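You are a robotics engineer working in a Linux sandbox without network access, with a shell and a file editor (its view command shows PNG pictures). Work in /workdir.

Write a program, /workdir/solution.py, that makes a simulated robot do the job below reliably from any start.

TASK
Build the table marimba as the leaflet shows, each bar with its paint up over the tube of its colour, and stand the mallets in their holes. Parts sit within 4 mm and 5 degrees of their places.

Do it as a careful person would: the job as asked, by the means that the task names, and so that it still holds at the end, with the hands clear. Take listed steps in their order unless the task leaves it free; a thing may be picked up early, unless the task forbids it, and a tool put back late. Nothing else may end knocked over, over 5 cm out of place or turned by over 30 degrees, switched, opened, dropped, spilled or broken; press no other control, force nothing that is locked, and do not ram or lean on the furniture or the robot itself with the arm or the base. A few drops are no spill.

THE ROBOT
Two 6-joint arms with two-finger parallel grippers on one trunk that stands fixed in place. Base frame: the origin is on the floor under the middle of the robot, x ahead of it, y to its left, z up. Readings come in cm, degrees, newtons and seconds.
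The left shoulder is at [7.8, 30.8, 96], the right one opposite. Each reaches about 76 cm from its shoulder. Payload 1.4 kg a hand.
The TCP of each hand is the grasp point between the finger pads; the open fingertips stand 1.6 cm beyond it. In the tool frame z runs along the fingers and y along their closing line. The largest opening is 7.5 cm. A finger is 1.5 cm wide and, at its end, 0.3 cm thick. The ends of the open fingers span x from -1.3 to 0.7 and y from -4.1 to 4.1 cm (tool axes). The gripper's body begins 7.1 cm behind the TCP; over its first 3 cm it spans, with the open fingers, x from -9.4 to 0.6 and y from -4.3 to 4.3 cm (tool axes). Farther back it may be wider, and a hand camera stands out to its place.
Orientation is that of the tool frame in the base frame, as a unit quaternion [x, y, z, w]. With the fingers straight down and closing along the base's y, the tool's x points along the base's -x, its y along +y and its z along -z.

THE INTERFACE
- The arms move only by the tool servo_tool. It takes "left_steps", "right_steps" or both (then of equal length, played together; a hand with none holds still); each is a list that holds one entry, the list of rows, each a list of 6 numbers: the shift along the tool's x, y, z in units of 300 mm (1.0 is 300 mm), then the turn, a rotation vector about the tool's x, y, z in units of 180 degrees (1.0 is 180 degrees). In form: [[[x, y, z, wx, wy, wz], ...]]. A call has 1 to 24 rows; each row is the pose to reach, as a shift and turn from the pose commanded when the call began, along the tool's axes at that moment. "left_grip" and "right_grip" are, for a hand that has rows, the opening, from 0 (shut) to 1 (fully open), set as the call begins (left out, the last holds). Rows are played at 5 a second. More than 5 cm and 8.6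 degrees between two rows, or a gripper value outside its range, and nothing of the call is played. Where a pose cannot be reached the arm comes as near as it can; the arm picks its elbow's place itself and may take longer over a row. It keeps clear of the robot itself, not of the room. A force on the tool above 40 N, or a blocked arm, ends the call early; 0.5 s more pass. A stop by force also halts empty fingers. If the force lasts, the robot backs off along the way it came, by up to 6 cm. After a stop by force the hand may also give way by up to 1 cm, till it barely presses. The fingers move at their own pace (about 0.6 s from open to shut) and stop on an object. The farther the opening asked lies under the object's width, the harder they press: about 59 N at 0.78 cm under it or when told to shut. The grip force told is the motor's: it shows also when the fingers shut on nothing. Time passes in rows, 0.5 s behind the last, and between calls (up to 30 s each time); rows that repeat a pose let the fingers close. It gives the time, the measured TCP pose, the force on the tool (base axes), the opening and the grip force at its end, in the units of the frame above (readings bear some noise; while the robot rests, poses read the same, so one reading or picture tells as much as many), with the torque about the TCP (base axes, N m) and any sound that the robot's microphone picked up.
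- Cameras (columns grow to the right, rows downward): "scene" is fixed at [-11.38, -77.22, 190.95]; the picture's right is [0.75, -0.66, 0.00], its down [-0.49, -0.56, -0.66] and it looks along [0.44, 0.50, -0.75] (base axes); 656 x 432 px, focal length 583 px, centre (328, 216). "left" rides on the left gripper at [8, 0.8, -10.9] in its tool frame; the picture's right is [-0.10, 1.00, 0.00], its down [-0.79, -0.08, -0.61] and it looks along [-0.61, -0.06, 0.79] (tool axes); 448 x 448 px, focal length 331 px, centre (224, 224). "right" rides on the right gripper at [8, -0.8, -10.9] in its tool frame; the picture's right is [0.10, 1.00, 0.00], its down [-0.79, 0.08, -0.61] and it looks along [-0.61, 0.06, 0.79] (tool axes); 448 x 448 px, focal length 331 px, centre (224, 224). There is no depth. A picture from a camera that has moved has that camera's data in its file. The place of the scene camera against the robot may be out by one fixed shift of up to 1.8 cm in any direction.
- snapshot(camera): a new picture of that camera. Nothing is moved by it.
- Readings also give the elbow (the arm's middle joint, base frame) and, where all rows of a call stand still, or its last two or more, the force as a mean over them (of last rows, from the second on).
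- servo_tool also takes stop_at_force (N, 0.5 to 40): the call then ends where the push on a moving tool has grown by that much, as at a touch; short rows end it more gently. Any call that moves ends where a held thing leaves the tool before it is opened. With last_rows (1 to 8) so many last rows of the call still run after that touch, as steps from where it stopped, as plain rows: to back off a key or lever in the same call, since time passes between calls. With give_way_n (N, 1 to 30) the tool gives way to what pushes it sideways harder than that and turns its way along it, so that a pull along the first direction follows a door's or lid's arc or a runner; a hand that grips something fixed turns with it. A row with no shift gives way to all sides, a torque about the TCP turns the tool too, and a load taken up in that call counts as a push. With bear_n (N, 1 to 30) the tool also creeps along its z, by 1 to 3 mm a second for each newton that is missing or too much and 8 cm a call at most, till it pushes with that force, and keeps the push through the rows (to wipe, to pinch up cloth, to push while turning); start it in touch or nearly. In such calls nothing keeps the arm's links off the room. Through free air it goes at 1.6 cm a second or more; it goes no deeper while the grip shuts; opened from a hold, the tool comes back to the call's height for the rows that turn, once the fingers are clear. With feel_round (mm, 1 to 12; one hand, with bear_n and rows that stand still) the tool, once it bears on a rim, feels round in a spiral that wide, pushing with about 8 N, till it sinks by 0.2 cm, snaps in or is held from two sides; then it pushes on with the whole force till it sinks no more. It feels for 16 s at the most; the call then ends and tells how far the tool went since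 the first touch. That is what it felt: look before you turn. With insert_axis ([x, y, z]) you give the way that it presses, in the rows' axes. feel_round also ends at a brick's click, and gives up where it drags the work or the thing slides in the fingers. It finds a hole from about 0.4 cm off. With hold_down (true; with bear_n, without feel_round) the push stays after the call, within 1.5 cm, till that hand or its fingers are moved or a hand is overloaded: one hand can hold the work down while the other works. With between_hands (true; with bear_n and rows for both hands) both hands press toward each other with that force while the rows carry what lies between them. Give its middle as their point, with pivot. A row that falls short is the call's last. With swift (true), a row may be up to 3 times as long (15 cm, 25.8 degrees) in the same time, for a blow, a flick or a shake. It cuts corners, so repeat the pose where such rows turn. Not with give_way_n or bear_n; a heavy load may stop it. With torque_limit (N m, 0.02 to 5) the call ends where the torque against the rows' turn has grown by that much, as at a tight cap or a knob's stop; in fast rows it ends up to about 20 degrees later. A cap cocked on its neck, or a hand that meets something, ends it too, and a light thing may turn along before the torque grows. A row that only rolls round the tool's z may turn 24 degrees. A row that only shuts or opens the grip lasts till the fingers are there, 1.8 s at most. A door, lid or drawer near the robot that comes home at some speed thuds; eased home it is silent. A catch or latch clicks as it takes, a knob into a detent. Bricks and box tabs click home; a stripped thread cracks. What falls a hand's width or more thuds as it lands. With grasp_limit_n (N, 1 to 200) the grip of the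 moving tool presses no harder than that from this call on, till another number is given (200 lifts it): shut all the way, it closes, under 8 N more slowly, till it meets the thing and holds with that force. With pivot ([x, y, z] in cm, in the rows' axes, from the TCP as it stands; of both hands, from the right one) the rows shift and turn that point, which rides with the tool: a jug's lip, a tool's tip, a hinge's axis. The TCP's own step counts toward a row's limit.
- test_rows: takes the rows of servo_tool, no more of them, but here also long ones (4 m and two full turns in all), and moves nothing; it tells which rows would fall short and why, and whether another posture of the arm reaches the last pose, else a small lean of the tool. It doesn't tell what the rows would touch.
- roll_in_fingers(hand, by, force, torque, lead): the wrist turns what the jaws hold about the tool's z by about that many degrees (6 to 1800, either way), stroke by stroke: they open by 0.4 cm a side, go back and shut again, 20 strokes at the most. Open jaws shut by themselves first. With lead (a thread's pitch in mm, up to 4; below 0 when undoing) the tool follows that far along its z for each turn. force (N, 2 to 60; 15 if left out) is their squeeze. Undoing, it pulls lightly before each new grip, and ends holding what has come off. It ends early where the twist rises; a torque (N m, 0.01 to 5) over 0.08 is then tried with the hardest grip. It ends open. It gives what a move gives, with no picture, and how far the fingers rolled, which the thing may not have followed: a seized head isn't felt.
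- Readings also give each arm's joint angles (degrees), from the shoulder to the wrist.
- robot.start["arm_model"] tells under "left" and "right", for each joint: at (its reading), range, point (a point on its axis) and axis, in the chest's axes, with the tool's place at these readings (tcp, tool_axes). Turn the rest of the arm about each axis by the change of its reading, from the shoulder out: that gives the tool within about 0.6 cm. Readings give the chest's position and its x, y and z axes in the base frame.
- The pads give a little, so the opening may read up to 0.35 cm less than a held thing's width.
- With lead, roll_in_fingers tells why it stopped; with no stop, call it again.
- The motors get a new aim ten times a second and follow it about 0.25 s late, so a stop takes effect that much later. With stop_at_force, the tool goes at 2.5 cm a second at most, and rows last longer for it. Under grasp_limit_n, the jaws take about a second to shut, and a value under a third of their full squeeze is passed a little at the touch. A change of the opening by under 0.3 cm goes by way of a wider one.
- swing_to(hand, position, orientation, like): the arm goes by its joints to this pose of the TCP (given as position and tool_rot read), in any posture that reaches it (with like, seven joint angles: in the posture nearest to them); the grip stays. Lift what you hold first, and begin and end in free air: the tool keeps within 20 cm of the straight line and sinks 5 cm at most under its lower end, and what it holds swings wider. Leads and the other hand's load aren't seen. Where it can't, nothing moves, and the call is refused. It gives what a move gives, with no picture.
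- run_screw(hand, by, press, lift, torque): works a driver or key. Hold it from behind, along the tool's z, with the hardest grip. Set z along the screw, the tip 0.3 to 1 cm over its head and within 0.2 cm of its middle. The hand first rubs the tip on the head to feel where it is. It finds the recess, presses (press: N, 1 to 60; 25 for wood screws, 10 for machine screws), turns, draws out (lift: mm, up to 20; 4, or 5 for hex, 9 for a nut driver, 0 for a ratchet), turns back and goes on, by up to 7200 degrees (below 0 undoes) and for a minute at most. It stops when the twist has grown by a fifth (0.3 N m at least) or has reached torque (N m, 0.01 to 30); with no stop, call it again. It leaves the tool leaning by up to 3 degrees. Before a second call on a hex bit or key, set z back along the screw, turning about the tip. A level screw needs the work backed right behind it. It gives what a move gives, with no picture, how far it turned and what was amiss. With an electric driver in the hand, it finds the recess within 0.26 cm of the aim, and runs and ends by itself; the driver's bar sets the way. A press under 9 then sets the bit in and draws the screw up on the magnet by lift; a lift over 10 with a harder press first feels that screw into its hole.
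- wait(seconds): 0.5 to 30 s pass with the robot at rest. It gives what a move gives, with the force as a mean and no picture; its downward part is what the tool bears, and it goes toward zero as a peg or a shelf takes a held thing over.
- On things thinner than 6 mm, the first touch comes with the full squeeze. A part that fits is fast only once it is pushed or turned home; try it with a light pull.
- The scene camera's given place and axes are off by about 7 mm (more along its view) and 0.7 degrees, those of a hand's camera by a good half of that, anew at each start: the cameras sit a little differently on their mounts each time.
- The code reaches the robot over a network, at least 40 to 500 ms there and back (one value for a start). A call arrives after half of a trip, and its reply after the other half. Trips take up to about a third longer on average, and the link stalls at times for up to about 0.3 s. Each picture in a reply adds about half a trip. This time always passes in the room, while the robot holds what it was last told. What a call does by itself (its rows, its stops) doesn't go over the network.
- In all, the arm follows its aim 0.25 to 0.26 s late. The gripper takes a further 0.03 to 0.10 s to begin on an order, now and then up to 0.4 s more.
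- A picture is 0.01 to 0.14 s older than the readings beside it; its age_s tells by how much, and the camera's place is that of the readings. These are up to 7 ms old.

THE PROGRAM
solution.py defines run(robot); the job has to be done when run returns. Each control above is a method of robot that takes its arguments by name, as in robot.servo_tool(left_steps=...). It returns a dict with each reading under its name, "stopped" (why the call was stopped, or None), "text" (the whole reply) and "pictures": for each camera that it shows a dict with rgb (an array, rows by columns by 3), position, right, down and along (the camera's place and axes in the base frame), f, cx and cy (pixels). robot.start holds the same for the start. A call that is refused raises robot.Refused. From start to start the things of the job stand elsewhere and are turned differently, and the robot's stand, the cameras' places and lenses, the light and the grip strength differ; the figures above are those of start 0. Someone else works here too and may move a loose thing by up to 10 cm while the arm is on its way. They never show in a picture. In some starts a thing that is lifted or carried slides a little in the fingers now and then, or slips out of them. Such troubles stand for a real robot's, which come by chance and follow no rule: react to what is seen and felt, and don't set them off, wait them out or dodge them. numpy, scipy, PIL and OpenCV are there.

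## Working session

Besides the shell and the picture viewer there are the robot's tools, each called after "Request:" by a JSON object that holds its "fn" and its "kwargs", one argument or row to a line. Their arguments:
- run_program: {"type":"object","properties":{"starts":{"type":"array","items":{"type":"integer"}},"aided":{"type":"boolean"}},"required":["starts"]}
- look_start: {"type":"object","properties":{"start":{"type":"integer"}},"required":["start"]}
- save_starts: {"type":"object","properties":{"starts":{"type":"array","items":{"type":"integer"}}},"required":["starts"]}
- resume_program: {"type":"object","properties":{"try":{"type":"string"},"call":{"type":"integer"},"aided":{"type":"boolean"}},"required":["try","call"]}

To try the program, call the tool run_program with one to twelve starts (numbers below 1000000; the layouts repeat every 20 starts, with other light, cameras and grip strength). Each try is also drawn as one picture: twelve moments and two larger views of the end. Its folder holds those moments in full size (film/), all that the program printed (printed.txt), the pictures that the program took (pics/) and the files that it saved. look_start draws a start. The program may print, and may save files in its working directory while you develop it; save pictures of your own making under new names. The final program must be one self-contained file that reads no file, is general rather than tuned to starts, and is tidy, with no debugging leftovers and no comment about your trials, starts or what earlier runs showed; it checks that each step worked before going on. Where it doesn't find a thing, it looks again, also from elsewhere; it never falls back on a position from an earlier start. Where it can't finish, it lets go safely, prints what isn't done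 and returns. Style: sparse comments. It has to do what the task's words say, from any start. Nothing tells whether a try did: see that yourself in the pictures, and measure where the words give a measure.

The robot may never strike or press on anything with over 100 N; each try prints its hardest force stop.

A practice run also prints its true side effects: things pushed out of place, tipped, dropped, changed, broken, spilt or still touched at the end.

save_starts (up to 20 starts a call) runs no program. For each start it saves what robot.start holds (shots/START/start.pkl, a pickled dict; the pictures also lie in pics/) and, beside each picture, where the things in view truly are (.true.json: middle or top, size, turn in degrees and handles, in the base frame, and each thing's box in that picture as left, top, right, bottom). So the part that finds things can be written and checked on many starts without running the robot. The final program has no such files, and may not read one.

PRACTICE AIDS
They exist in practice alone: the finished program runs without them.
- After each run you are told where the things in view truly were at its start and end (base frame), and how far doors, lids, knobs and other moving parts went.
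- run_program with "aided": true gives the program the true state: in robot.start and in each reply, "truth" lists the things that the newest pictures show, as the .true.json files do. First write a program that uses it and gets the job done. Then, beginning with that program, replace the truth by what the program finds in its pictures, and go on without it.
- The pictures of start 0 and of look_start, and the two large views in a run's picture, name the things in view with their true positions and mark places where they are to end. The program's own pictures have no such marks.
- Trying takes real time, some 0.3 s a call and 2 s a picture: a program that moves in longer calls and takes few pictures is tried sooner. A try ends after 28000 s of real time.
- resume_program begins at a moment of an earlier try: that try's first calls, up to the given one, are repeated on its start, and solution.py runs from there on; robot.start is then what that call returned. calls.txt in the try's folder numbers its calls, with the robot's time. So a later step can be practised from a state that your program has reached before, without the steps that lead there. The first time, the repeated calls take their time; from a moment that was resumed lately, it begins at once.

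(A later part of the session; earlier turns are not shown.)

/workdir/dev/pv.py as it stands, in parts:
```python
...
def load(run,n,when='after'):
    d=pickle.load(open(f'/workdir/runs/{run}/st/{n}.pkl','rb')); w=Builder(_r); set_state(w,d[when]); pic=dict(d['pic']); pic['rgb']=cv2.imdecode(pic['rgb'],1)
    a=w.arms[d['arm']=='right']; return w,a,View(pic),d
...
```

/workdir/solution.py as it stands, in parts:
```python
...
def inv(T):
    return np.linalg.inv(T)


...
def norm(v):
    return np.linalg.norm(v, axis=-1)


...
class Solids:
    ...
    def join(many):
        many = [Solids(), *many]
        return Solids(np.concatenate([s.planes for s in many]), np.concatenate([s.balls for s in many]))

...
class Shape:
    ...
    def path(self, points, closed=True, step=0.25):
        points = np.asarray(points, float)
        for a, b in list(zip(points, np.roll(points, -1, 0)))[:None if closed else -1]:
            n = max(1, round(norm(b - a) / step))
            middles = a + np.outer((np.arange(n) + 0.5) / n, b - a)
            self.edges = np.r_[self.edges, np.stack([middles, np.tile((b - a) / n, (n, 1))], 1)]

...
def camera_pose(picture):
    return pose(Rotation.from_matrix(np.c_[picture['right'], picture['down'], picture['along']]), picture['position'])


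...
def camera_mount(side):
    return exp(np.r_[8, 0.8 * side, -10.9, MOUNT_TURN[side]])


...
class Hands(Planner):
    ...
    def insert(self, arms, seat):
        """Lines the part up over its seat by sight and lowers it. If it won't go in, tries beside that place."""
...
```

```bash
cd /workdir; sed -n 285,303p solution.py; sed -n 1090,1112p solution.py; sed -n 1860,1948p solution.py; cat > dev/q20.py <<'EOF'
import sys,glob,json,numpy as np
sys.path.insert(0,'/workdir'); import solution as S
def timeline(s):
    d=f'/workdir/runs/035_start{s}'
    calls=[l.split() for l in open(d+'/calls.txt')]
    snaps=[(int(c[0]),float(c[1])) for c in calls if c[3]=='snapshot']
    fs=sorted(glob.glob(d+'/pics/*.json'),key=lambda p:int(p.split('/')[-1].split('_')[0]))
    fs=[f for f in fs if not f.split('/')[-1].startswith('000')]
    out=[]
    for k,f in enumerate(fs):
        j=json.load(open(f)); side=1 if 'left' in f else -1
        T=S.camera_pose(j)@np.linalg.inv(S.camera_mount(side))
        out.append((f.split('/')[-1][:-5],side,T,snaps[k] if len(snaps)==len(fs) else (0,0)))
    return out,len(snaps)
if __name__=='__main__':
  for s in sys.argv[1:]:
    L,n=timeline(s); C=[]
    for name,side,T,(c,t) in L:
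        prev=[q for q in C[-2:] if q['side']==side]
        if prev and np.linalg.norm(prev[-1]['P'][-1][:2]-T[:2,3])<4.5 and abs(prev[-1]['P'][-1][2]-T[2,3])<8: prev[-1]['P'].append(T[:3,3])
        else: C.append(dict(side=side,P=[T[:3,3]],name=name.split('_')[0],t=t))
    print(s,len(L),n,' '.join(f"{'L' if q['side']>0 else 'R'}{q['name']}:{len(q['P'])}({q['P'][-1][0]:.0f},{q['P'][-1][1]:.0f},{min(p[2] for p in q['P']):.0f})" for q in C)); print()
EOF
python dev/q20.py 202 210
```

```text
            out = ring(radius * np.sqrt(max(1 - c * c, 0)), 0, 32) @ [u, np.cross(to_eye, u), to_eye]
            found.append(np.stack([centre + c * radius * to_eye + out, np.cross(to_eye, out) * np.pi / 16], 1))
        return np.moveaxis(np.concatenate(found), 1, 0)


def frame_shape():
    s = Shape()
    for side, half in ((1, 7.6), (-1, 5.63)):
        s.prism(corners(-half, half, side * 19, side * 21, FEET), BOARD_TOP - FEET, 0.35)
        s.circle(0.55, BOARD_TOP, 16, 0, side * BOARD_Y)
        for x in (DOWEL_X[side], -DOWEL_X[side]):
            s.rod(0.3, BOARD_TOP, DOWEL_TOP - 0.3, x, side * BOARD_Y)
            s.fill(np.r_[ring(0.35, BOARD_TOP, 4, x, side * BOARD_Y), ring(0.35, DOWEL_TOP, 4, x, side * BOARD_Y)], False)
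        s.paint('wood', [[-half, side * BOARD_Y, z] for z in (2, 5, 8, 10)])
    s.prism(corners(-2.8, 2.8, -19, 19, SHELF_TOP - 0.96), 0.96, 0.5)
    s.prism(corners(-4.96, 4.96, -19, 19, FEET), 1.35, 0.6)
    front = np.array([[1, 0, 0, 0], [-0.05, 1, 0, 0], [0, 0, 1, 0], [-6.36, 0, 0, 1]]).T
    s.prism(place(front, corners(0, 0.95, -19, 19, 7.39)), 3.06, 0.5)
    for k, y in enumerate(SLOT_Y):

class Rig(Finder):
    def play(self, moves, grips=None):
        """Plays commanded poses, {arm: stack}. Returns False if the robot stopped short."""
        length = max(map(len, moves.values()))
        ways = {arm: np.concatenate([[arm.command], way] + [way[-1:]] * (length - len(way))) for arm, way in moves.items()}
        splits = np.ceil(np.max([np.array(gap_between(w[:-1], w[1:])) / [[4.6], [8]] for w in ways.values()], (0, 1)) + 1e-6)
        ways = {arm: np.concatenate([between(a, b, np.arange(1, n + 1) / n) for a, b, n in zip(w, w[1:], splits)])
                for arm, w in ways.items()}
        for rows in np.array_split(np.arange(int(splits.sum())), np.ceil(splits.sum() / 24)):
            call = {arm.name + '_steps': [(log(inv(arm.command) @ way[rows]) / np.repeat([30, 180], 3)).tolist()]
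                    for arm, way in ways.items()}
            call.update({arm.name + '_grip': float(np.clip(w / FULL_OPENING, 0, 1)) for arm, w in (grips or {}).items()})
            reply = self.robot.servo_tool(**call)
            short = bool(reply['stopped']) or 'as far as' in reply['text'] or 'now the measured' in reply['text']
            for arm in self.arms:
                arm.read(reply)
                if arm in ways:
                    arm.command, arm.gain = (tool_pose(reply, arm.name), 0.8) if short else (ways[arm][rows[-1]], arm.gain)
            if short:
                return False
        return True

    def under(self, arm):
        """The pose on the table at which the arm's load would rest if lowered straight down."""
        T = inv(self.table.world()) @ arm.held.world()
        x, y, z = place(T, np.r_[arm.held.shape.spots, arm.held.shape.skin]).T
        return shift(z=(self.relief([arm.held, *self.rail_ends])(x, y) - z).max()) @ T

    def recover(self):
        """Gets the hands empty and clear, and looks again for what is in doubt."""
        thing = self.load
        for arm in self.arms:
            if arm.held and arm.opening < 0.12:
                thing.parent, thing.T, thing.fallen = self.table, self.under(arm), True
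                arm.held.found, arm.held = False, None
        holding = [arm for arm in self.arms if arm.held]
        for arm in self.arms:
            if not arm.held and arm.pose()[Z, 3] < 98:
                self.grip({arm: arm.opening + 1})
                self.glide({arm: self.raised(arm, arm.pose(), arm.pose()[Z, 3] + 3)})
        if holding:
            self.lift(thing, holding, holding[0].held.world())
            self.carry(holding, self.origin[0].world() @ self.origin[1])
            self.lay(thing, holding, *self.origin)
        while self.doubted:
            self.search(self.doubted[-1])
            self.doubted.pop()

    def look_over(self):
        """Looks at the marimba from both ends. A part that is not seen in its place is looked for."""
        parts, self.doubted = self.bars + self.mallets, []
        for side in (-1, 1):
            seen = self.peek(place(self.frame.world(), [0, 12 * side, 18]), 36, [])
            parts = [thing for thing in parts if thing not in seen or thing.match < 0.5]
        for thing in parts:
            thing.fallen = True
            self.search(thing)

    def jobs(self):
        return next(filter(None, map(self.open_seats, self.steps())), [])

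    def undone(self):
        return list(dict.fromkeys(thing for step in self.steps() for _, thing in self.open_seats(step)))

    def work(self):
        """Goes through the leaflet. After a trouble it tries again, for as long as the job gets on."""
        patience, fewest, trouble = PATIENCE, len(self.undone()), None
        while patience > 0:
            try:
                if trouble:
                    self.recover()
                    trouble = None
                if not self.jobs():
                    self.look_over()
                if not self.jobs():
                    return
                self.advance(self.jobs())
            except Trouble as new:
                trouble, self.setbacks = new, self.setbacks + 1
            patience -= 20 if isinstance(trouble, Lost) else 4 if trouble else 1
            if len(self.undone()) < fewest:
                patience, fewest, self.setbacks = PATIENCE, len(self.undone()), 0
        raise trouble or Trouble('the job does not get on')

    def build(self):
        self.survey()
        if not self.frame.found:
            self.search(self.frame)
        self.region = ConvexHull(np.concatenate([place(t.world(), t.shape.skin)[:, :2] for t in self.known()])).equations
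        self.work()

    def finish(self):
        """Puts down what is still held, and takes the hands clear."""
        holding = [arm for arm in self.arms if arm.held]
        if holding:
            with suppress(Trouble):
                self.lay(self.load, holding, self.table, self.under(holding[0]))
        for arm in self.arms:
            with suppress(Trouble):
                self.park(arm)


def run(robot):
    builder = Builder(robot)
    try:
        builder.build()
    except Exception as trouble:  # whatever ends the work, the hands must let go
        print('Stopped:', trouble)
    builder.finish()
    left = [thing.name for thing in builder.undone()]
    print('Not in place: ' + ', '.join(left) if left else 'The marimba is built.')
202 315 315 R002:1(47,-9,100) R005:1(52,-12,97) R008:1(38,-7,96) R011:1(36,-35,97) R014:1(52,-33,94) L018:1(51,16,97) L020:1(37,11,95) L023:1(35,38,97) L025:1(50,37,93) L028:1(43,2,99) L030:1(57,31,95) L033:4(44,36,83) L046:5(59,17,89) L062:4(44,42,80) L076:6(60,5,89) L094:4(48,24,82) L107:5(60,14,89) R123:4(43,-39,82) R136:7(60,6,91) R156:4(39,-49,80) R168:6(62,-11,88) R184:4(36,-28,80) R197:6(63,-17,88) R213:4(45,-27,81) R225:6(61,-3,90) L242:4(42,30,79) L255:5(61,-4,88) L270:4(44,14,78) R271:4(45,-17,80) L285:7(64,17,89) R286:7(65,-13,91) L311:4(49,13,78) R312:4(50,-17,80) L326:6(54,16,90) R327:6(58,-14,91) L350:4(50,38,76) L362:7(60,7,90) L381:4(58,33,77) L393:4(42,28,77) L403:2(66,42,77) L415:1(54,33,86) L417:4(60,33,77) L428:7(60,16,89) R447:4(58,-30,77) R459:4(41,-33,77) R468:2(67,-29,78) R480:1(56,-35,87) R482:4(61,-34,78) R494:4(48,-21,77) R505:2(73,-34,78) R516:1(59,-41,86) R518:3(66,-38,78) R528:1(60,-41,86) R530:4(66,-40,78) R541:4(43,-3,77) L553:4(47,-7,77) L563:5(60,12,90) L578:2(78,39,77) L594:1(59,32,83) L596:4(65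,33,76) L608:7(60,3,89) R626:4(41,-33,78) R638:5(62,-14,92) R651:4(46,-22,78) R662:6(59,-5,91) R678:4(40,27,78) R689:11(58,-10,92) R717:4(51,-34,77) R728:11(60,-0,92) R756:4(37,-12,79) R768:5(62,-19,93) R782:1(58,-20,95) R785:4(38,10,80) R796:4(40,1,77) L806:4(41,1,77) L819:17(60,22,90) L859:1(56,26,89) R862:1(46,-17,108) L866:1(44,19,106) L868:1(54,8,96) L870:1(54,3,95) L872:1(58,11,94)

210 279 279 R003:1(47,-9,100) R005:1(53,-6,97) R008:1(38,-2,95) R011:1(36,-28,97) R014:1(53,-27,94) L018:1(53,22,97) L021:1(39,18,95) L023:1(37,45,97) L026:1(54,43,94) L029:4(37,48,82) L042:5(60,10,89) L058:4(43,46,84) L071:5(62,23,90) L087:4(44,36,82) L100:6(63,21,89) L119:4(42,-29,83) L131:6(60,12,90) R149:4(40,-22,79) R161:5(59,-8,87) L177:4(37,37,80) L189:6(59,2,88) R206:4(38,-37,79) R218:8(60,-5,87) L241:4(44,-16,82) L253:7(61,7,88) L272:4(44,25,79) R273:4(44,-6,78) L288:6(67,23,90) R289:6(62,-7,90) L311:4(48,25,79) R312:4(49,-6,79) L325:6(57,24,90) R326:6(55,-6,90) L349:4(51,46,78) L361:5(61,14,91) L376:4(58,42,78) L387:4(44,35,76) L397:2(66,37,78) L407:1(54,45,86) L410:4(62,46,78) L421:5(63,23,91) L436:2(77,41,79) L451:1(59,48,84) L453:4(68,50,78) L464:6(61,10,91) R481:4(56,-26,77) R493:4(41,-21,76) R502:2(66,-24,78) R513:1(55,-31,85) R515:4(62,-28,77) R526:4(40,-34,76) R536:2(74,-35,77) R549:1(59,-26,84) R551:4(65,-27,77) R563:4(44,1,77) L573:4(44,0,78) L583:6(59,19,91) R600:4(40,-22,77) R611:5(56,-6,90) L626:4(45,34,77) L637:5(58,-3,91) R653:4(39,-34,76) R664:6(55,3,90) R680:4(50,-27,77) R691:4(48,-15,76) L703:4(47,-16,78) L714:5(60,5,91) L729:4(38,17,78) L741:4(64,28,92) L752:1(59,30,93) L755:4(38,-6,79) L768:4(57,-12,92) L779:1(52,-14,92) L781:1(46,6,108) L783:1(46,24,108) L785:1(54,17,96) L787:1(55,10,95) L789:1(60,22,95)
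```

```bash
cd /workdir; python dev/q20.py 204 205 207 208 211 216 218 214 209 200 | sed -E 's/([LR])0*([0-9]+):4\(/\1(/g'
```

```text
204 300 300 R003:1(47,-9,100) R005:1(55,-9,97) R008:1(41,-5,95) R011:1(38,-31,97) R014:1(54,-30,94) L018:1(54,20,97) L021:1(41,14,95) L024:1(40,41,97) L026:1(56,40,94) L029:1(46,4,99) L031:1(62,33,96) L034:1(48,30,97) L036:1(48,56,96) L039:1(35,52,94) L041:1(34,25,94) R046:1(46,5,99) R048:1(61,-23,95) R051:1(46,-20,97) R053:1(46,-45,96) R056:1(34,-41,94) R058:1(33,-15,94) R061:2(65,-16,88) R072:1(52,1,82) L(37,29,83) L089:5(61,14,90) L(36,50,82) L117:8(61,6,90) L(44,40,84) L151:6(61,21,90) R(44,-33,81) R181:6(61,9,89) R(38,-28,79) R209:5(63,-12,87) L225:2(46,28,84) L(45,36,80) L243:5(61,-3,89) R(41,-41,79) R270:5(63,-9,87) L(41,-22,82) L298:6(62,3,89) L(43,20,80) R(43,-10,79) L331:6(65,19,91) R332:6(66,-11,90) L(50,16,80) R(49,-14,79) L368:5(56,18,91) R369:5(60,-12,90) L(51,41,78) L401:5(62,9,91) L(57,40,78) L(47,30,77) L436:2(66,31,77) L448:1(54,40,86) L(60,40,78) L462:6(61,18,91) R(56,-28,77) R(44,-21,76) R498:2(66,-29,78) R509:1(54,-35,85) R(62,-33,78) R(40,-32,77) R533:2(72,-41,78) R546:1(59,-30,84) R(65,-32,77) R(47,-4,77) L(46,-7,78) L582:6(57,13,91) L598:2(77,34,79) L613:1(61,43,84) L(70,45,78) L626:6(62,4,91) R(43,-22,77) R654:5(62,-11,90) R(40,-32,77) R678:6(59,-3,90) L(47,31,77) L(47,14,77) R(47,12,77) R731:6(61,-7,91) R(50,-31,77) R(49,-20,77) L(47,-18,78) L783:5(59,0,91) L(37,-5,79) L(61,24,92) L820:1(58,28,91) R(38,12,79) R837:5(66,-16,91) R850:1(65,-21,90) R853:1(48,-15,108) L856:1(45,20,107)

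205 309 309 R002:1(47,-9,100) R005:1(54,-8,97) R008:1(39,-3,95) R011:1(38,-29,97) R014:1(54,-28,94) L018:1(54,20,97) L021:1(40,15,96) L024:1(39,42,97) L026:1(55,41,94) L029:1(46,5,100) L031:1(61,34,96) L034:1(47,31,97) L036:1(47,57,96) L039:1(35,53,94) L041:1(34,26,94) R046:1(46,6,99) R048:1(60,-23,95) R051:1(46,-19,97) R053:1(45,-45,96) R056:1(34,-40,94) R058:1(33,-14,93) L(44,47,84) L075:6(63,22,91) L(45,55,82) L106:6(61,9,90) L(44,37,83) L135:5(63,19,91) R(45,-31,82) R(41,-14,81) L(41,-16,83) L186:7(62,15,90) R(39,-22,79) R217:5(60,-9,87) L(38,34,81) L244:6(60,-1,89) R(41,-40,79) R273:6(61,-7,87) L(46,-18,82) L303:5(62,6,90) L(45,26,80) R(43,-5,79) L334:6(67,21,91) R335:6(64,-9,90) L(50,24,80) R(51,-7,79) L371:6(57,22,91) R372:6(56,-9,89) L(51,42,77) L407:5(62,12,92) L(58,47,78) L(44,-16,78) L445:2(68,37,79) L456:1(55,44,87) L459:2(66,36,79) L470:1(54,44,87) L(59,46,78) L484:7(63,21,92) L502:2(76,43,79) L517:1(58,49,84) L(66,50,78) L530:6(60,8,91) R(56,-30,77) R(44,-26,76) R567:2(66,-25,78) R578:1(54,-31,85) R(60,-30,77) R(45,-3,77) R602:2(74,-37,78) R616:1(59,-28,85) R(64,-30,77) R(48,4,77) L(47,11,78) L652:7(61,17,92) R(44,-26,77) R682:5(60,-9,90) L(43,-5,78) L708:6(57,-1,92) R(46,-14,77) R735:5(60,-4,90) R(51,-30,77) R(48,-18,76) L(48,-20,79) L783:6(61,3,92) L(35,-3,79) L812:6(63,27,93) L827:1(58,29,93) L(38,17,79) L844:10(61,-14,95) L867:1(57,-12,95) L869:1(45,5,106) L871:1(46,23,109)

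207 300 300 R003:1(47,-9,100) R005:1(54,-15,97) R008:1(40,-11,95) R011:1(38,-37,97) R014:1(54,-36,93) L018:1(54,14,97) L021:1(40,9,95) L024:1(39,36,97) L026:1(54,34,94) L(44,24,82) L042:6(63,11,89) L(38,44,81) L074:5(62,3,89) L(44,37,82) L103:9(62,20,87) L133:1(52,2,81) R(44,-39,81) R150:6(62,5,89) R(37,-39,79) R179:6(60,-11,87) R(37,-29,79) R207:5(61,-17,87) R(44,-27,80) R234:5(61,-4,88) R(40,30,80) R260:6(61,-8,87) L(45,15,78) R(46,-16,79) L292:5(67,15,89) R293:5(63,-15,90) L(50,15,79) R(49,-16,79) L327:6(58,16,90) R328:6(56,-15,90) L(50,29,77) L363:7(58,7,90) L(57,26,76) L(41,27,76) L403:2(67,30,78) L414:1(53,38,85) L(60,37,77) L428:5(62,15,90) R(57,-35,78) R(46,-28,77) R465:2(66,-31,78) R476:1(53,-36,85) R(60,-36,77) R(40,-30,77) R498:2(72,-33,78) R509:1(57,-40,84) R(63,-37,77) R(50,-15,76) L(50,-7,77) L547:8(62,11,90) L568:2(78,30,77) L578:1(65,36,82) L582:2(75,30,77) L592:1(63,37,82) L594:2(71,31,77) L604:1(63,38,83) L(68,36,77) L618:6(56,2,90) R(45,-28,76) R646:7(61,-15,91) R663:12(39,-30,76) R694:5(59,-6,90) R(50,-36,77) R722:7(58,-1,91) L(46,24,77) L(48,15,77) R(47,15,77) R775:7(61,-11,90) R(40,-11,78) R806:6(56,-20,92) L(39,7,78) L835:6(60,20,92) R851:1(45,-18,107) L854:1(47,18,107)

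208 275 275 R004:1(47,-9,100) R006:1(48,-2,97) R009:1(34,1,95) R012:1(32,-24,97) R015:1(48,-24,94) L019:1(49,25,97) L022:1(35,21,95) L025:1(32,47,97) L028:1(49,47,94) L031:1(40,11,100) L034:1(55,39,95) L036:1(41,36,97) L039:1(41,62,96) L041:1(29,58,94) L044:1(28,31,94) R049:1(41,11,98) R052:1(54,-18,94) L(36,39,82) L070:5(57,23,90) L(38,64,82) L099:6(56,14,90) L(39,53,84) L129:6(57,26,89) L(36,-24,82) L160:6(57,21,90) L(33,-13,81) L188:5(57,11,89) R(34,-18,79) R216:7(56,-5,87) L(34,47,80) L247:5(56,7,89) R(39,-31,78) R275:6(56,-1,87) L(40,29,79) R(41,-1,78) L307:6(62,28,90) R308:6(58,-3,89) L(45,30,79) R(44,-1,79) L345:6(52,27,90) R346:6(52,-4,89) L(46,51,77) L381:6(57,18,91) L(60,51,77) L409:7(57,28,91) L427:2(68,46,78) L438:1(55,51,84) L(64,54,77) L453:5(56,14,91) R(52,-22,77) R(38,-18,76) R489:2(63,-25,78) R500:1(52,-22,86) R(58,-21,77) R(44,-3,76) R525:2(78,-26,77) R542:1(61,-17,83) R(66,-15,77) R(43,15,76) L(43,19,77) L580:7(57,23,91) L(44,-2,78) L610:9(56,4,91) R(37,-17,77) R646:5(56,-3,90) L(45,-21,78) L674:5(56,9,91) L(52,51,77) L700:8(51,0,91) L(33,3,78) L732:8(53,33,92) L(34,22,79) L(56,-9,93) L777:1(51,-10,93) L779:1(42,10,108) L781:1(40,27,108)

211 285 285 R003:1(47,-9,100) R005:1(55,-17,97) R008:1(40,-13,95) R011:1(38,-39,97) R014:1(54,-37,93) L018:1(55,11,97) L021:1(41,7,95) L024:1(39,33,97) L027:1(55,32,94) L029:2(65,18,88) L041:1(51,-2,81) L(43,36,83) L057:5(62,14,89) L(37,45,81) L087:5(60,2,89) L(44,25,82) L115:5(62,13,89) R(44,-38,80) R144:5(61,4,89) R(37,-34,79) R171:5(59,-17,87) R(48,-51,79) R197:5(60,-14,87) R(38,-27,80) R223:5(60,-5,88) L(37,34,79) L252:5(60,-6,88) L(43,15,78) R(44,-16,78) L282:7(67,14,90) R283:7(62,-17,90) L(49,14,79) R(49,-17,79) L323:5(57,14,90) R324:5(55,-16,90) L(51,34,77) L356:7(60,5,90) L(58,34,77) L(46,26,77) L396:2(66,29,78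) L406:1(54,37,85) L(62,37,77) L420:5(63,14,90) L434:2(72,29,78) L447:5(63,37,77) L461:6(55,1,90) R(57,-37,77) R(45,-29,76) R499:2(66,-32,79) R510:1(52,-37,85) R(60,-38,77) R(39,-29,76) R534:2(73,-29,77) R547:1(59,-38,83) R(62,-36,77) R(48,-14,76) L(47,-2,77) L584:7(58,10,90) R(45,-28,77) R614:9(59,-16,90) R(39,-28,77) R649:5(60,-8,90) R(50,-38,77) R675:10(59,-3,90) L(46,26,77) L(46,15,77) R(46,14,77) R734:7(60,-12,90) L(39,14,78) L765:5(59,20,91) R(38,-9,78) R792:5(60,-21,91) R805:1(55,-22,93) R807:1(43,-19,107) L810:1(47,17,107)

216 288 288 R002:1(47,-9,100) R005:1(50,-13,97) R008:1(36,-9,95) R011:1(34,-36,97) R014:1(50,-34,94) L018:1(50,15,97) L020:1(36,10,95) L023:1(34,37,97) L025:1(50,35,94) L028:1(42,-0,99) L030:1(56,29,95) L(45,32,83) L046:5(58,15,89) L(40,40,81) L076:5(59,2,89) L(43,25,82) L105:5(59,12,90) R(44,-39,81) R135:6(59,4,90) R(38,-37,79) R164:5(60,-16,87) R(43,-50,79) R190:5(61,-14,87) L(38,33,80) L218:5(59,-6,88) R(42,-27,80) R247:5(60,-5,89) L(45,13,79) R(45,-17,79) L276:7(63,15,90) R277:7(63,-16,90) L(49,14,79) R(49,-17,79) L317:7(53,14,90) R318:7(56,-16,90) L344:2(51,36,79) L351:5(43,26,76) L365:5(55,5,91) L(57,34,77) L(46,22,76) L402:2(65,42,77) L413:1(55,34,86) L415:2(61,42,78) L426:1(53,33,86) L(58,35,77) L439:5(57,14,91) R(57,-39,77) R(46,-25,76) R475:2(66,-31,78) R487:1(55,-36,86) R(60,-36,77) R(49,-49,77) R510:2(73,-42,78) R523:1(58,-33,85) R(65,-34,77) R(47,-11,77) L(46,-9,77) L560:5(59,10,91) L573:2(72,41,78) L584:1(60,32,84) L(68,34,77) L598:6(58,1,91) R(46,-24,77) R626:5(60,-16,90) R(49,-49,77) R650:5(59,-7,90) R(49,-34,77) R676:5(58,-3,90) L(46,27,77) L(46,-6,77) R(47,-9,77) R727:2(47,-12,85) R731:1(43,-9,84) R(47,-12,77) R744:5(58,-12,90) L(38,-9,78) L772:6(59,20,91) L787:1(56,24,90) R(39,8,79) R(62,-21,91) R815:1(60,-26,91) R817:1(44,-19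,108) L820:1(43,17,107)

218 294 294 R002:1(47,-9,100) R005:1(53,-17,98) R008:1(38,-12,95) R011:1(37,-39,97) R014:1(53,-38,94) L018:1(52,11,97) L021:1(38,7,95) L023:1(36,34,97) L026:1(52,32,94) L(44,37,83) L042:5(59,13,90) L(43,24,82) L072:6(60,10,90) L(42,45,81) L103:5(59,0,89) R(43,-39,82) R132:6(59,2,91) R(40,-32,80) R161:6(62,-19,88) R(37,-43,80) R190:5(62,-16,88) R(36,30,82) R217:6(61,-12,89) R(48,-28,81) R246:7(61,-7,90) L(45,13,79) R(45,-17,80) L280:7(64,12,90) R281:7(64,-18,91) L(49,14,79) R(49,-16,80) L321:6(54,11,90) R322:6(58,-18,91) L(50,35,77) L357:5(59,3,90) L372:1(57,31,81) L376:1(51,31,87) L379:2(59,42,78) L389:1(50,36,86) L(57,37,77) L(41,25,76) L413:2(65,43,78) L423:1(55,35,86) L(61,35,77) L437:5(60,12,90) R(57,-36,78) R(45,-31,77) R471:2(66,-32,79) R483:1(55,-38,87) R(57,-34,78) R(43,19,78) R508:2(72,-34,79) R519:1(59,-42,86) R(63,-37,78) R534:6(53,9,92) L552:2(75,29,78) L565:1(59,37,84) L(63,33,77) L579:7(54,-2,91) R(45,-30,78) R609:6(62,-18,91) R(44,20,79) R635:8(56,-9,92) R(39,27,78) R666:6(60,-14,92) R(52,-40,77) R694:7(61,-4,91) R(39,8,79) R725:25(61,-24,94) R783:1(56,-26,93) L(39,-11,78) L799:5(60,18,91) L812:1(58,22,90) R817:1(46,-20,108) L820:1(45,16,107)

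214 296 296 R002:1(47,-9,100) R005:1(56,-16,97) R008:1(42,-12,95) R011:1(40,-38,97) R014:1(56,-37,94) L018:1(56,11,97) L021:1(42,8,95) L024:1(40,34,97) L027:1(56,33,94) L029:2(67,19,88) L041:1(52,1,82) L(44,36,83) L058:5(62,14,89) L(41,47,81) L088:5(61,2,89) L(44,26,81) L117:5(63,13,89) R(44,-38,81) R147:5(62,4,90) R(39,-32,79) R174:7(60,-16,87) R(38,-43,79) R204:5(61,-14,88) R(40,-25,80) R230:5(61,-5,88) L(38,34,79) L259:5(61,-6,88) L(43,15,78) R(43,-15,79) L289:6(67,14,89) R290:6(63,-16,90) L(50,17,79) R(50,-14,79) L327:6(58,15,90) R328:6(56,-16,90) L(51,35,77) L363:6(61,6,90) L(57,31,77) L(45,25,77) L400:2(67,29,78) L412:1(53,37,85) L(60,37,77) L426:6(62,14,90) R(56,-35,77) R(40,-26,77) R465:2(66,-28,78) R476:1(54,-34,85) R(60,-34,77) R(47,-12,77) R500:2(74,-44,78) R514:1(60,-32,84) R(64,-37,77) R(42,-1,77) L(45,1,77) L550:7(59,10,91) L568:2(79,30,77) L585:1(62,39,83) L(66,39,77) L598:7(57,2,91) R(40,-27,77) R628:5(59,-16,90) R(47,-12,77) R653:5(59,-7,91) R(50,-30,77) R679:6(58,-2,90) L695:2(43,27,78) L701:5(43,32,77) L(46,16,77) R(45,14,78) R737:5(60,-11,90) L(37,-2,78) L764:7(65,20,90) L781:1(63,24,90) L(38,14,78) L(43,-1,77) R(44,-2,78) R818:9(60,-22,92) R838:1(57,-26,91) R840:1(44,-19,108) L843:1(47,17,107)

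209 323 323 R002:1(47,-9,100) R005:1(53,-14,97) R008:1(39,-10,95) R011:1(37,-36,97) R014:1(53,-35,94) L018:1(53,14,97) L021:1(40,10,95) L023:1(37,36,97) L026:1(54,35,94) L(44,40,83) L043:5(62,16,89) L(43,49,81) L073:5(61,3,89) L(44,25,82) L102:5(63,13,90) R(44,-39,80) R131:6(62,5,89) R(39,-31,79) R161:5(61,-15,87) R(44,-50,79) R188:6(61,-13,87) R(45,-28,80) R217:5(61,-4,88) R(38,31,81) R244:7(61,-9,87) L(44,15,79) R(44,-16,78) L279:7(67,15,90) R280:7(64,-15,89) L(51,13,79) R(50,-18,79) L320:6(57,16,90) R321:6(57,-15,90) L(51,36,77) L356:6(62,6,91) L(58,33,77) L(47,29,77) L393:2(66,30,78) L405:1(53,38,86) L(59,38,77) L419:7(63,15,91) L438:2(73,39,78) L451:1(59,31,85) L(66,33,77) L465:6(60,2,90) R(57,-33,77) R(46,-28,76) R502:2(66,-31,78) R513:1(54,-36,85) R515:8(57,-36,77) R537:2(80,-34,78) R547:1(64,-33,81) R(50,-39,77) R(44,-43,76) R(58,-36,77) R(49,-6,76) R592:2(79,-39,77) R610:1(60,-30,85) R612:2(67,-41,77) R622:1(59,-31,85) R(63,-35,77) R(41,-4,76) L(42,2,77) L659:5(63,11,91) R(46,-29,77) R684:5(60,-15,90) R(50,-3,77) R710:7(60,-6,90) R(44,-44,77) R738:8(45,-32,76) R758:7(59,-1,90) L(47,28,77) L790:1(43,16,88) L792:2(45,24,85) R(46,19,77) R810:5(59,-11,90) L(39,13,78) L836:5(64,21,92) L850:1(59,22,93) R(38,-15,78) R865:3(62,-20,94) R871:2(37,-14,78) R878:7(37,-15,78) R897:6(62,-20,92) R912:1(57,-20,93) R914:1(45,-18,107) L917:1(47,18,107)

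200 290 290 R002:1(47,-9,100) R005:1(54,-15,97) R008:1(39,-11,96) R011:1(38,-38,97) R014:1(54,-36,94) L018:1(53,12,97) L021:1(40,9,95) L024:1(37,35,97) L026:1(53,34,94) L(44,25,81) L043:5(63,11,89) L(42,48,80) L073:6(61,3,88) L(45,33,82) L105:6(64,17,89) R(44,-38,81) R136:6(61,5,89) R(38,-34,79) R165:5(59,-16,87) R(39,-50,80) R191:5(59,-13,88) R(38,-27,81) R218:5(60,-4,89) R(38,30,81) R245:7(60,-10,88) L(46,14,78) R(43,-16,79) L280:6(69,13,89) R281:6(62,-16,90) L(49,14,79) R(49,-16,79) L317:8(59,15,90) R318:8(55,-15,90) L348:1(51,34,81) L352:5(46,40,77) L366:5(60,6,90) L(57,34,77) L(46,32,76) L402:2(67,28,78) L413:1(54,36,86) L(61,37,77) L427:7(64,15,90) R(56,-37,77) R(43,-21,77) R467:2(66,-36,78) R478:1(55,-40,85) R(63,-42,76) R(46,-48,77) R501:2(74,-31,79) R512:1(60,-39,84) R(66,-35,77) R(46,-10,77) L(46,-3,77) L550:5(63,10,90) L564:2(73,28,77) L578:1(59,36,84) L(64,34,77) L591:5(57,2,90) R(44,-21,77) R617:6(59,-15,91) R(47,-48,77) R644:5(60,-7,91) R(50,-29,77) R668:6(56,-1,90) L(46,30,77) L(47,11,76) R(47,14,78) R717:5(60,-11,91) L(39,11,78) L744:6(61,20,91) L(38,-7,79) L(41,-0,77) R(42,-1,78) R794:5(58,-21,93) R807:1(54,-22,93) R809:1(44,-19,107) L812:1(48,17,107)
```

```bash
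cd /workdir/dev; cat > q21.py <<'EOF'
import sys
from q20 import *
from PIL import Image,ImageDraw
def sheet(items,out='/workdir/tmp/a.png',cols=8,px=224):
    M=Image.new('RGB',(cols*px,-(-len(items)//cols)*px))
    for i,(s,(name,side,T,(c,t))) in enumerate(items):
        im=Image.open(f'/workdir/runs/035_start{s}/pics/{name}.png').convert('RGB').resize((px,px),Image.LANCZOS)
        ImageDraw.Draw(im).text((2,px-24),f'{s} {name} {t:.0f}s\n{T[:3,3].round(1)}',fill='yellow'); M.paste(im,(i%cols*px,i//cols*px))
    M.save(out)
items=[]
for a in sys.argv[1:]:
    s,lo,hi=map(int,a.split(':')); items+=[(s,q) for q in timeline(s)[0] if lo<=int(q[0].split('_')[0])<=hi]
sheet(items)
EOF
python q21.py 202:678:755 202:819:866
```

```text
(no output)
```

View /workdir/tmp/a.png

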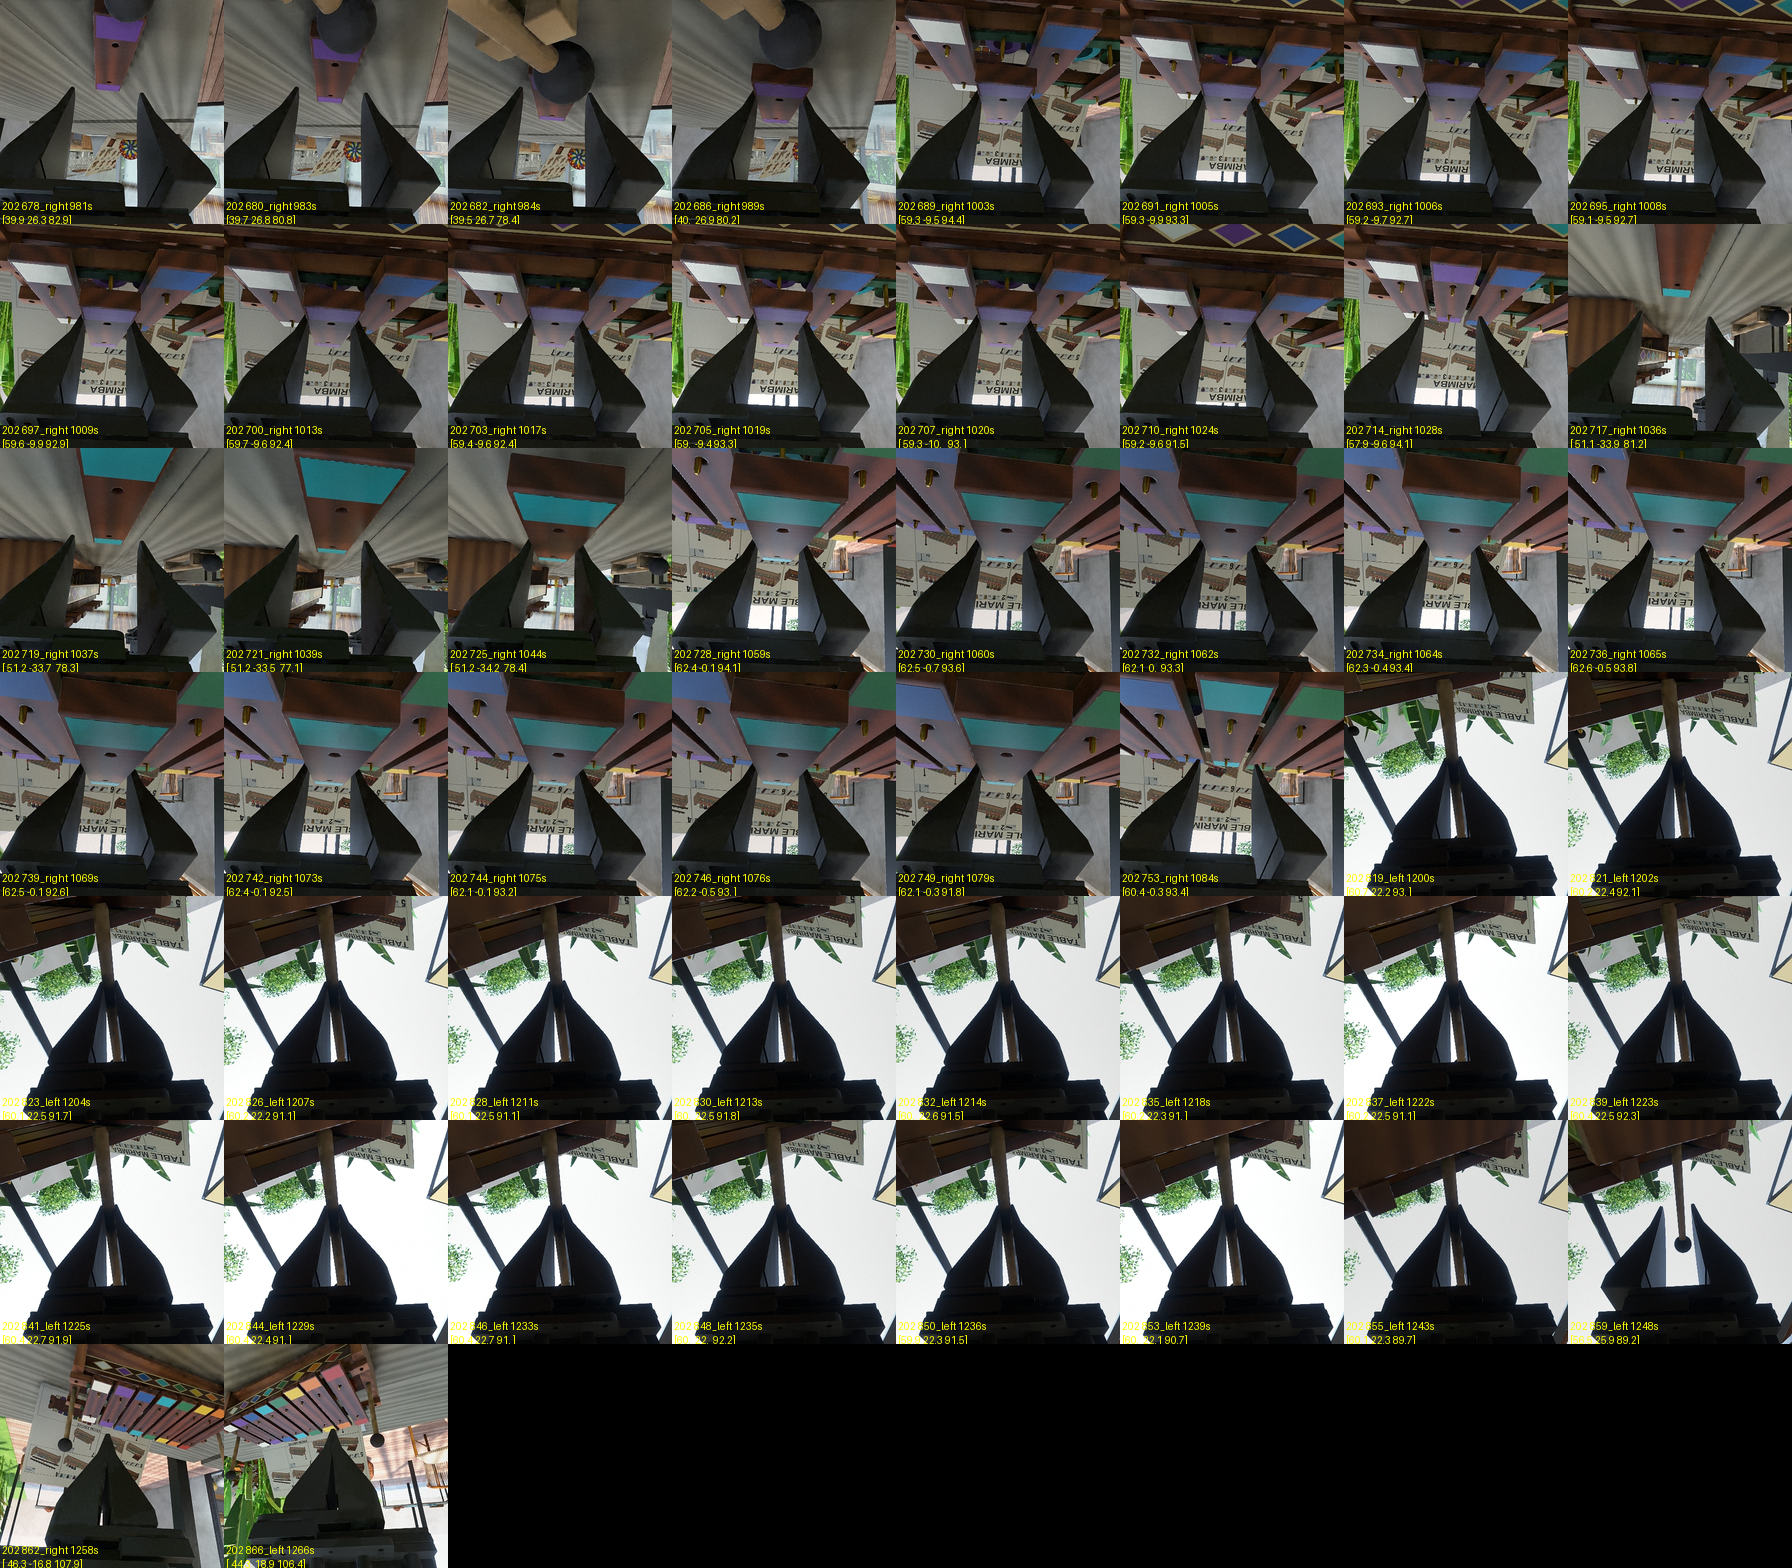

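```bash
cd /workdir/dev; python q21.py 204:225:236 207:663:690 216:344:356 216:713:738 218:372:389 200:348:358 214:695:706; cp ../tmp/a.png ../tmp/b.png; python q21.py 209:515:560 209:738:756 209:776:806 209:853:895
```

```text
(no output)
```

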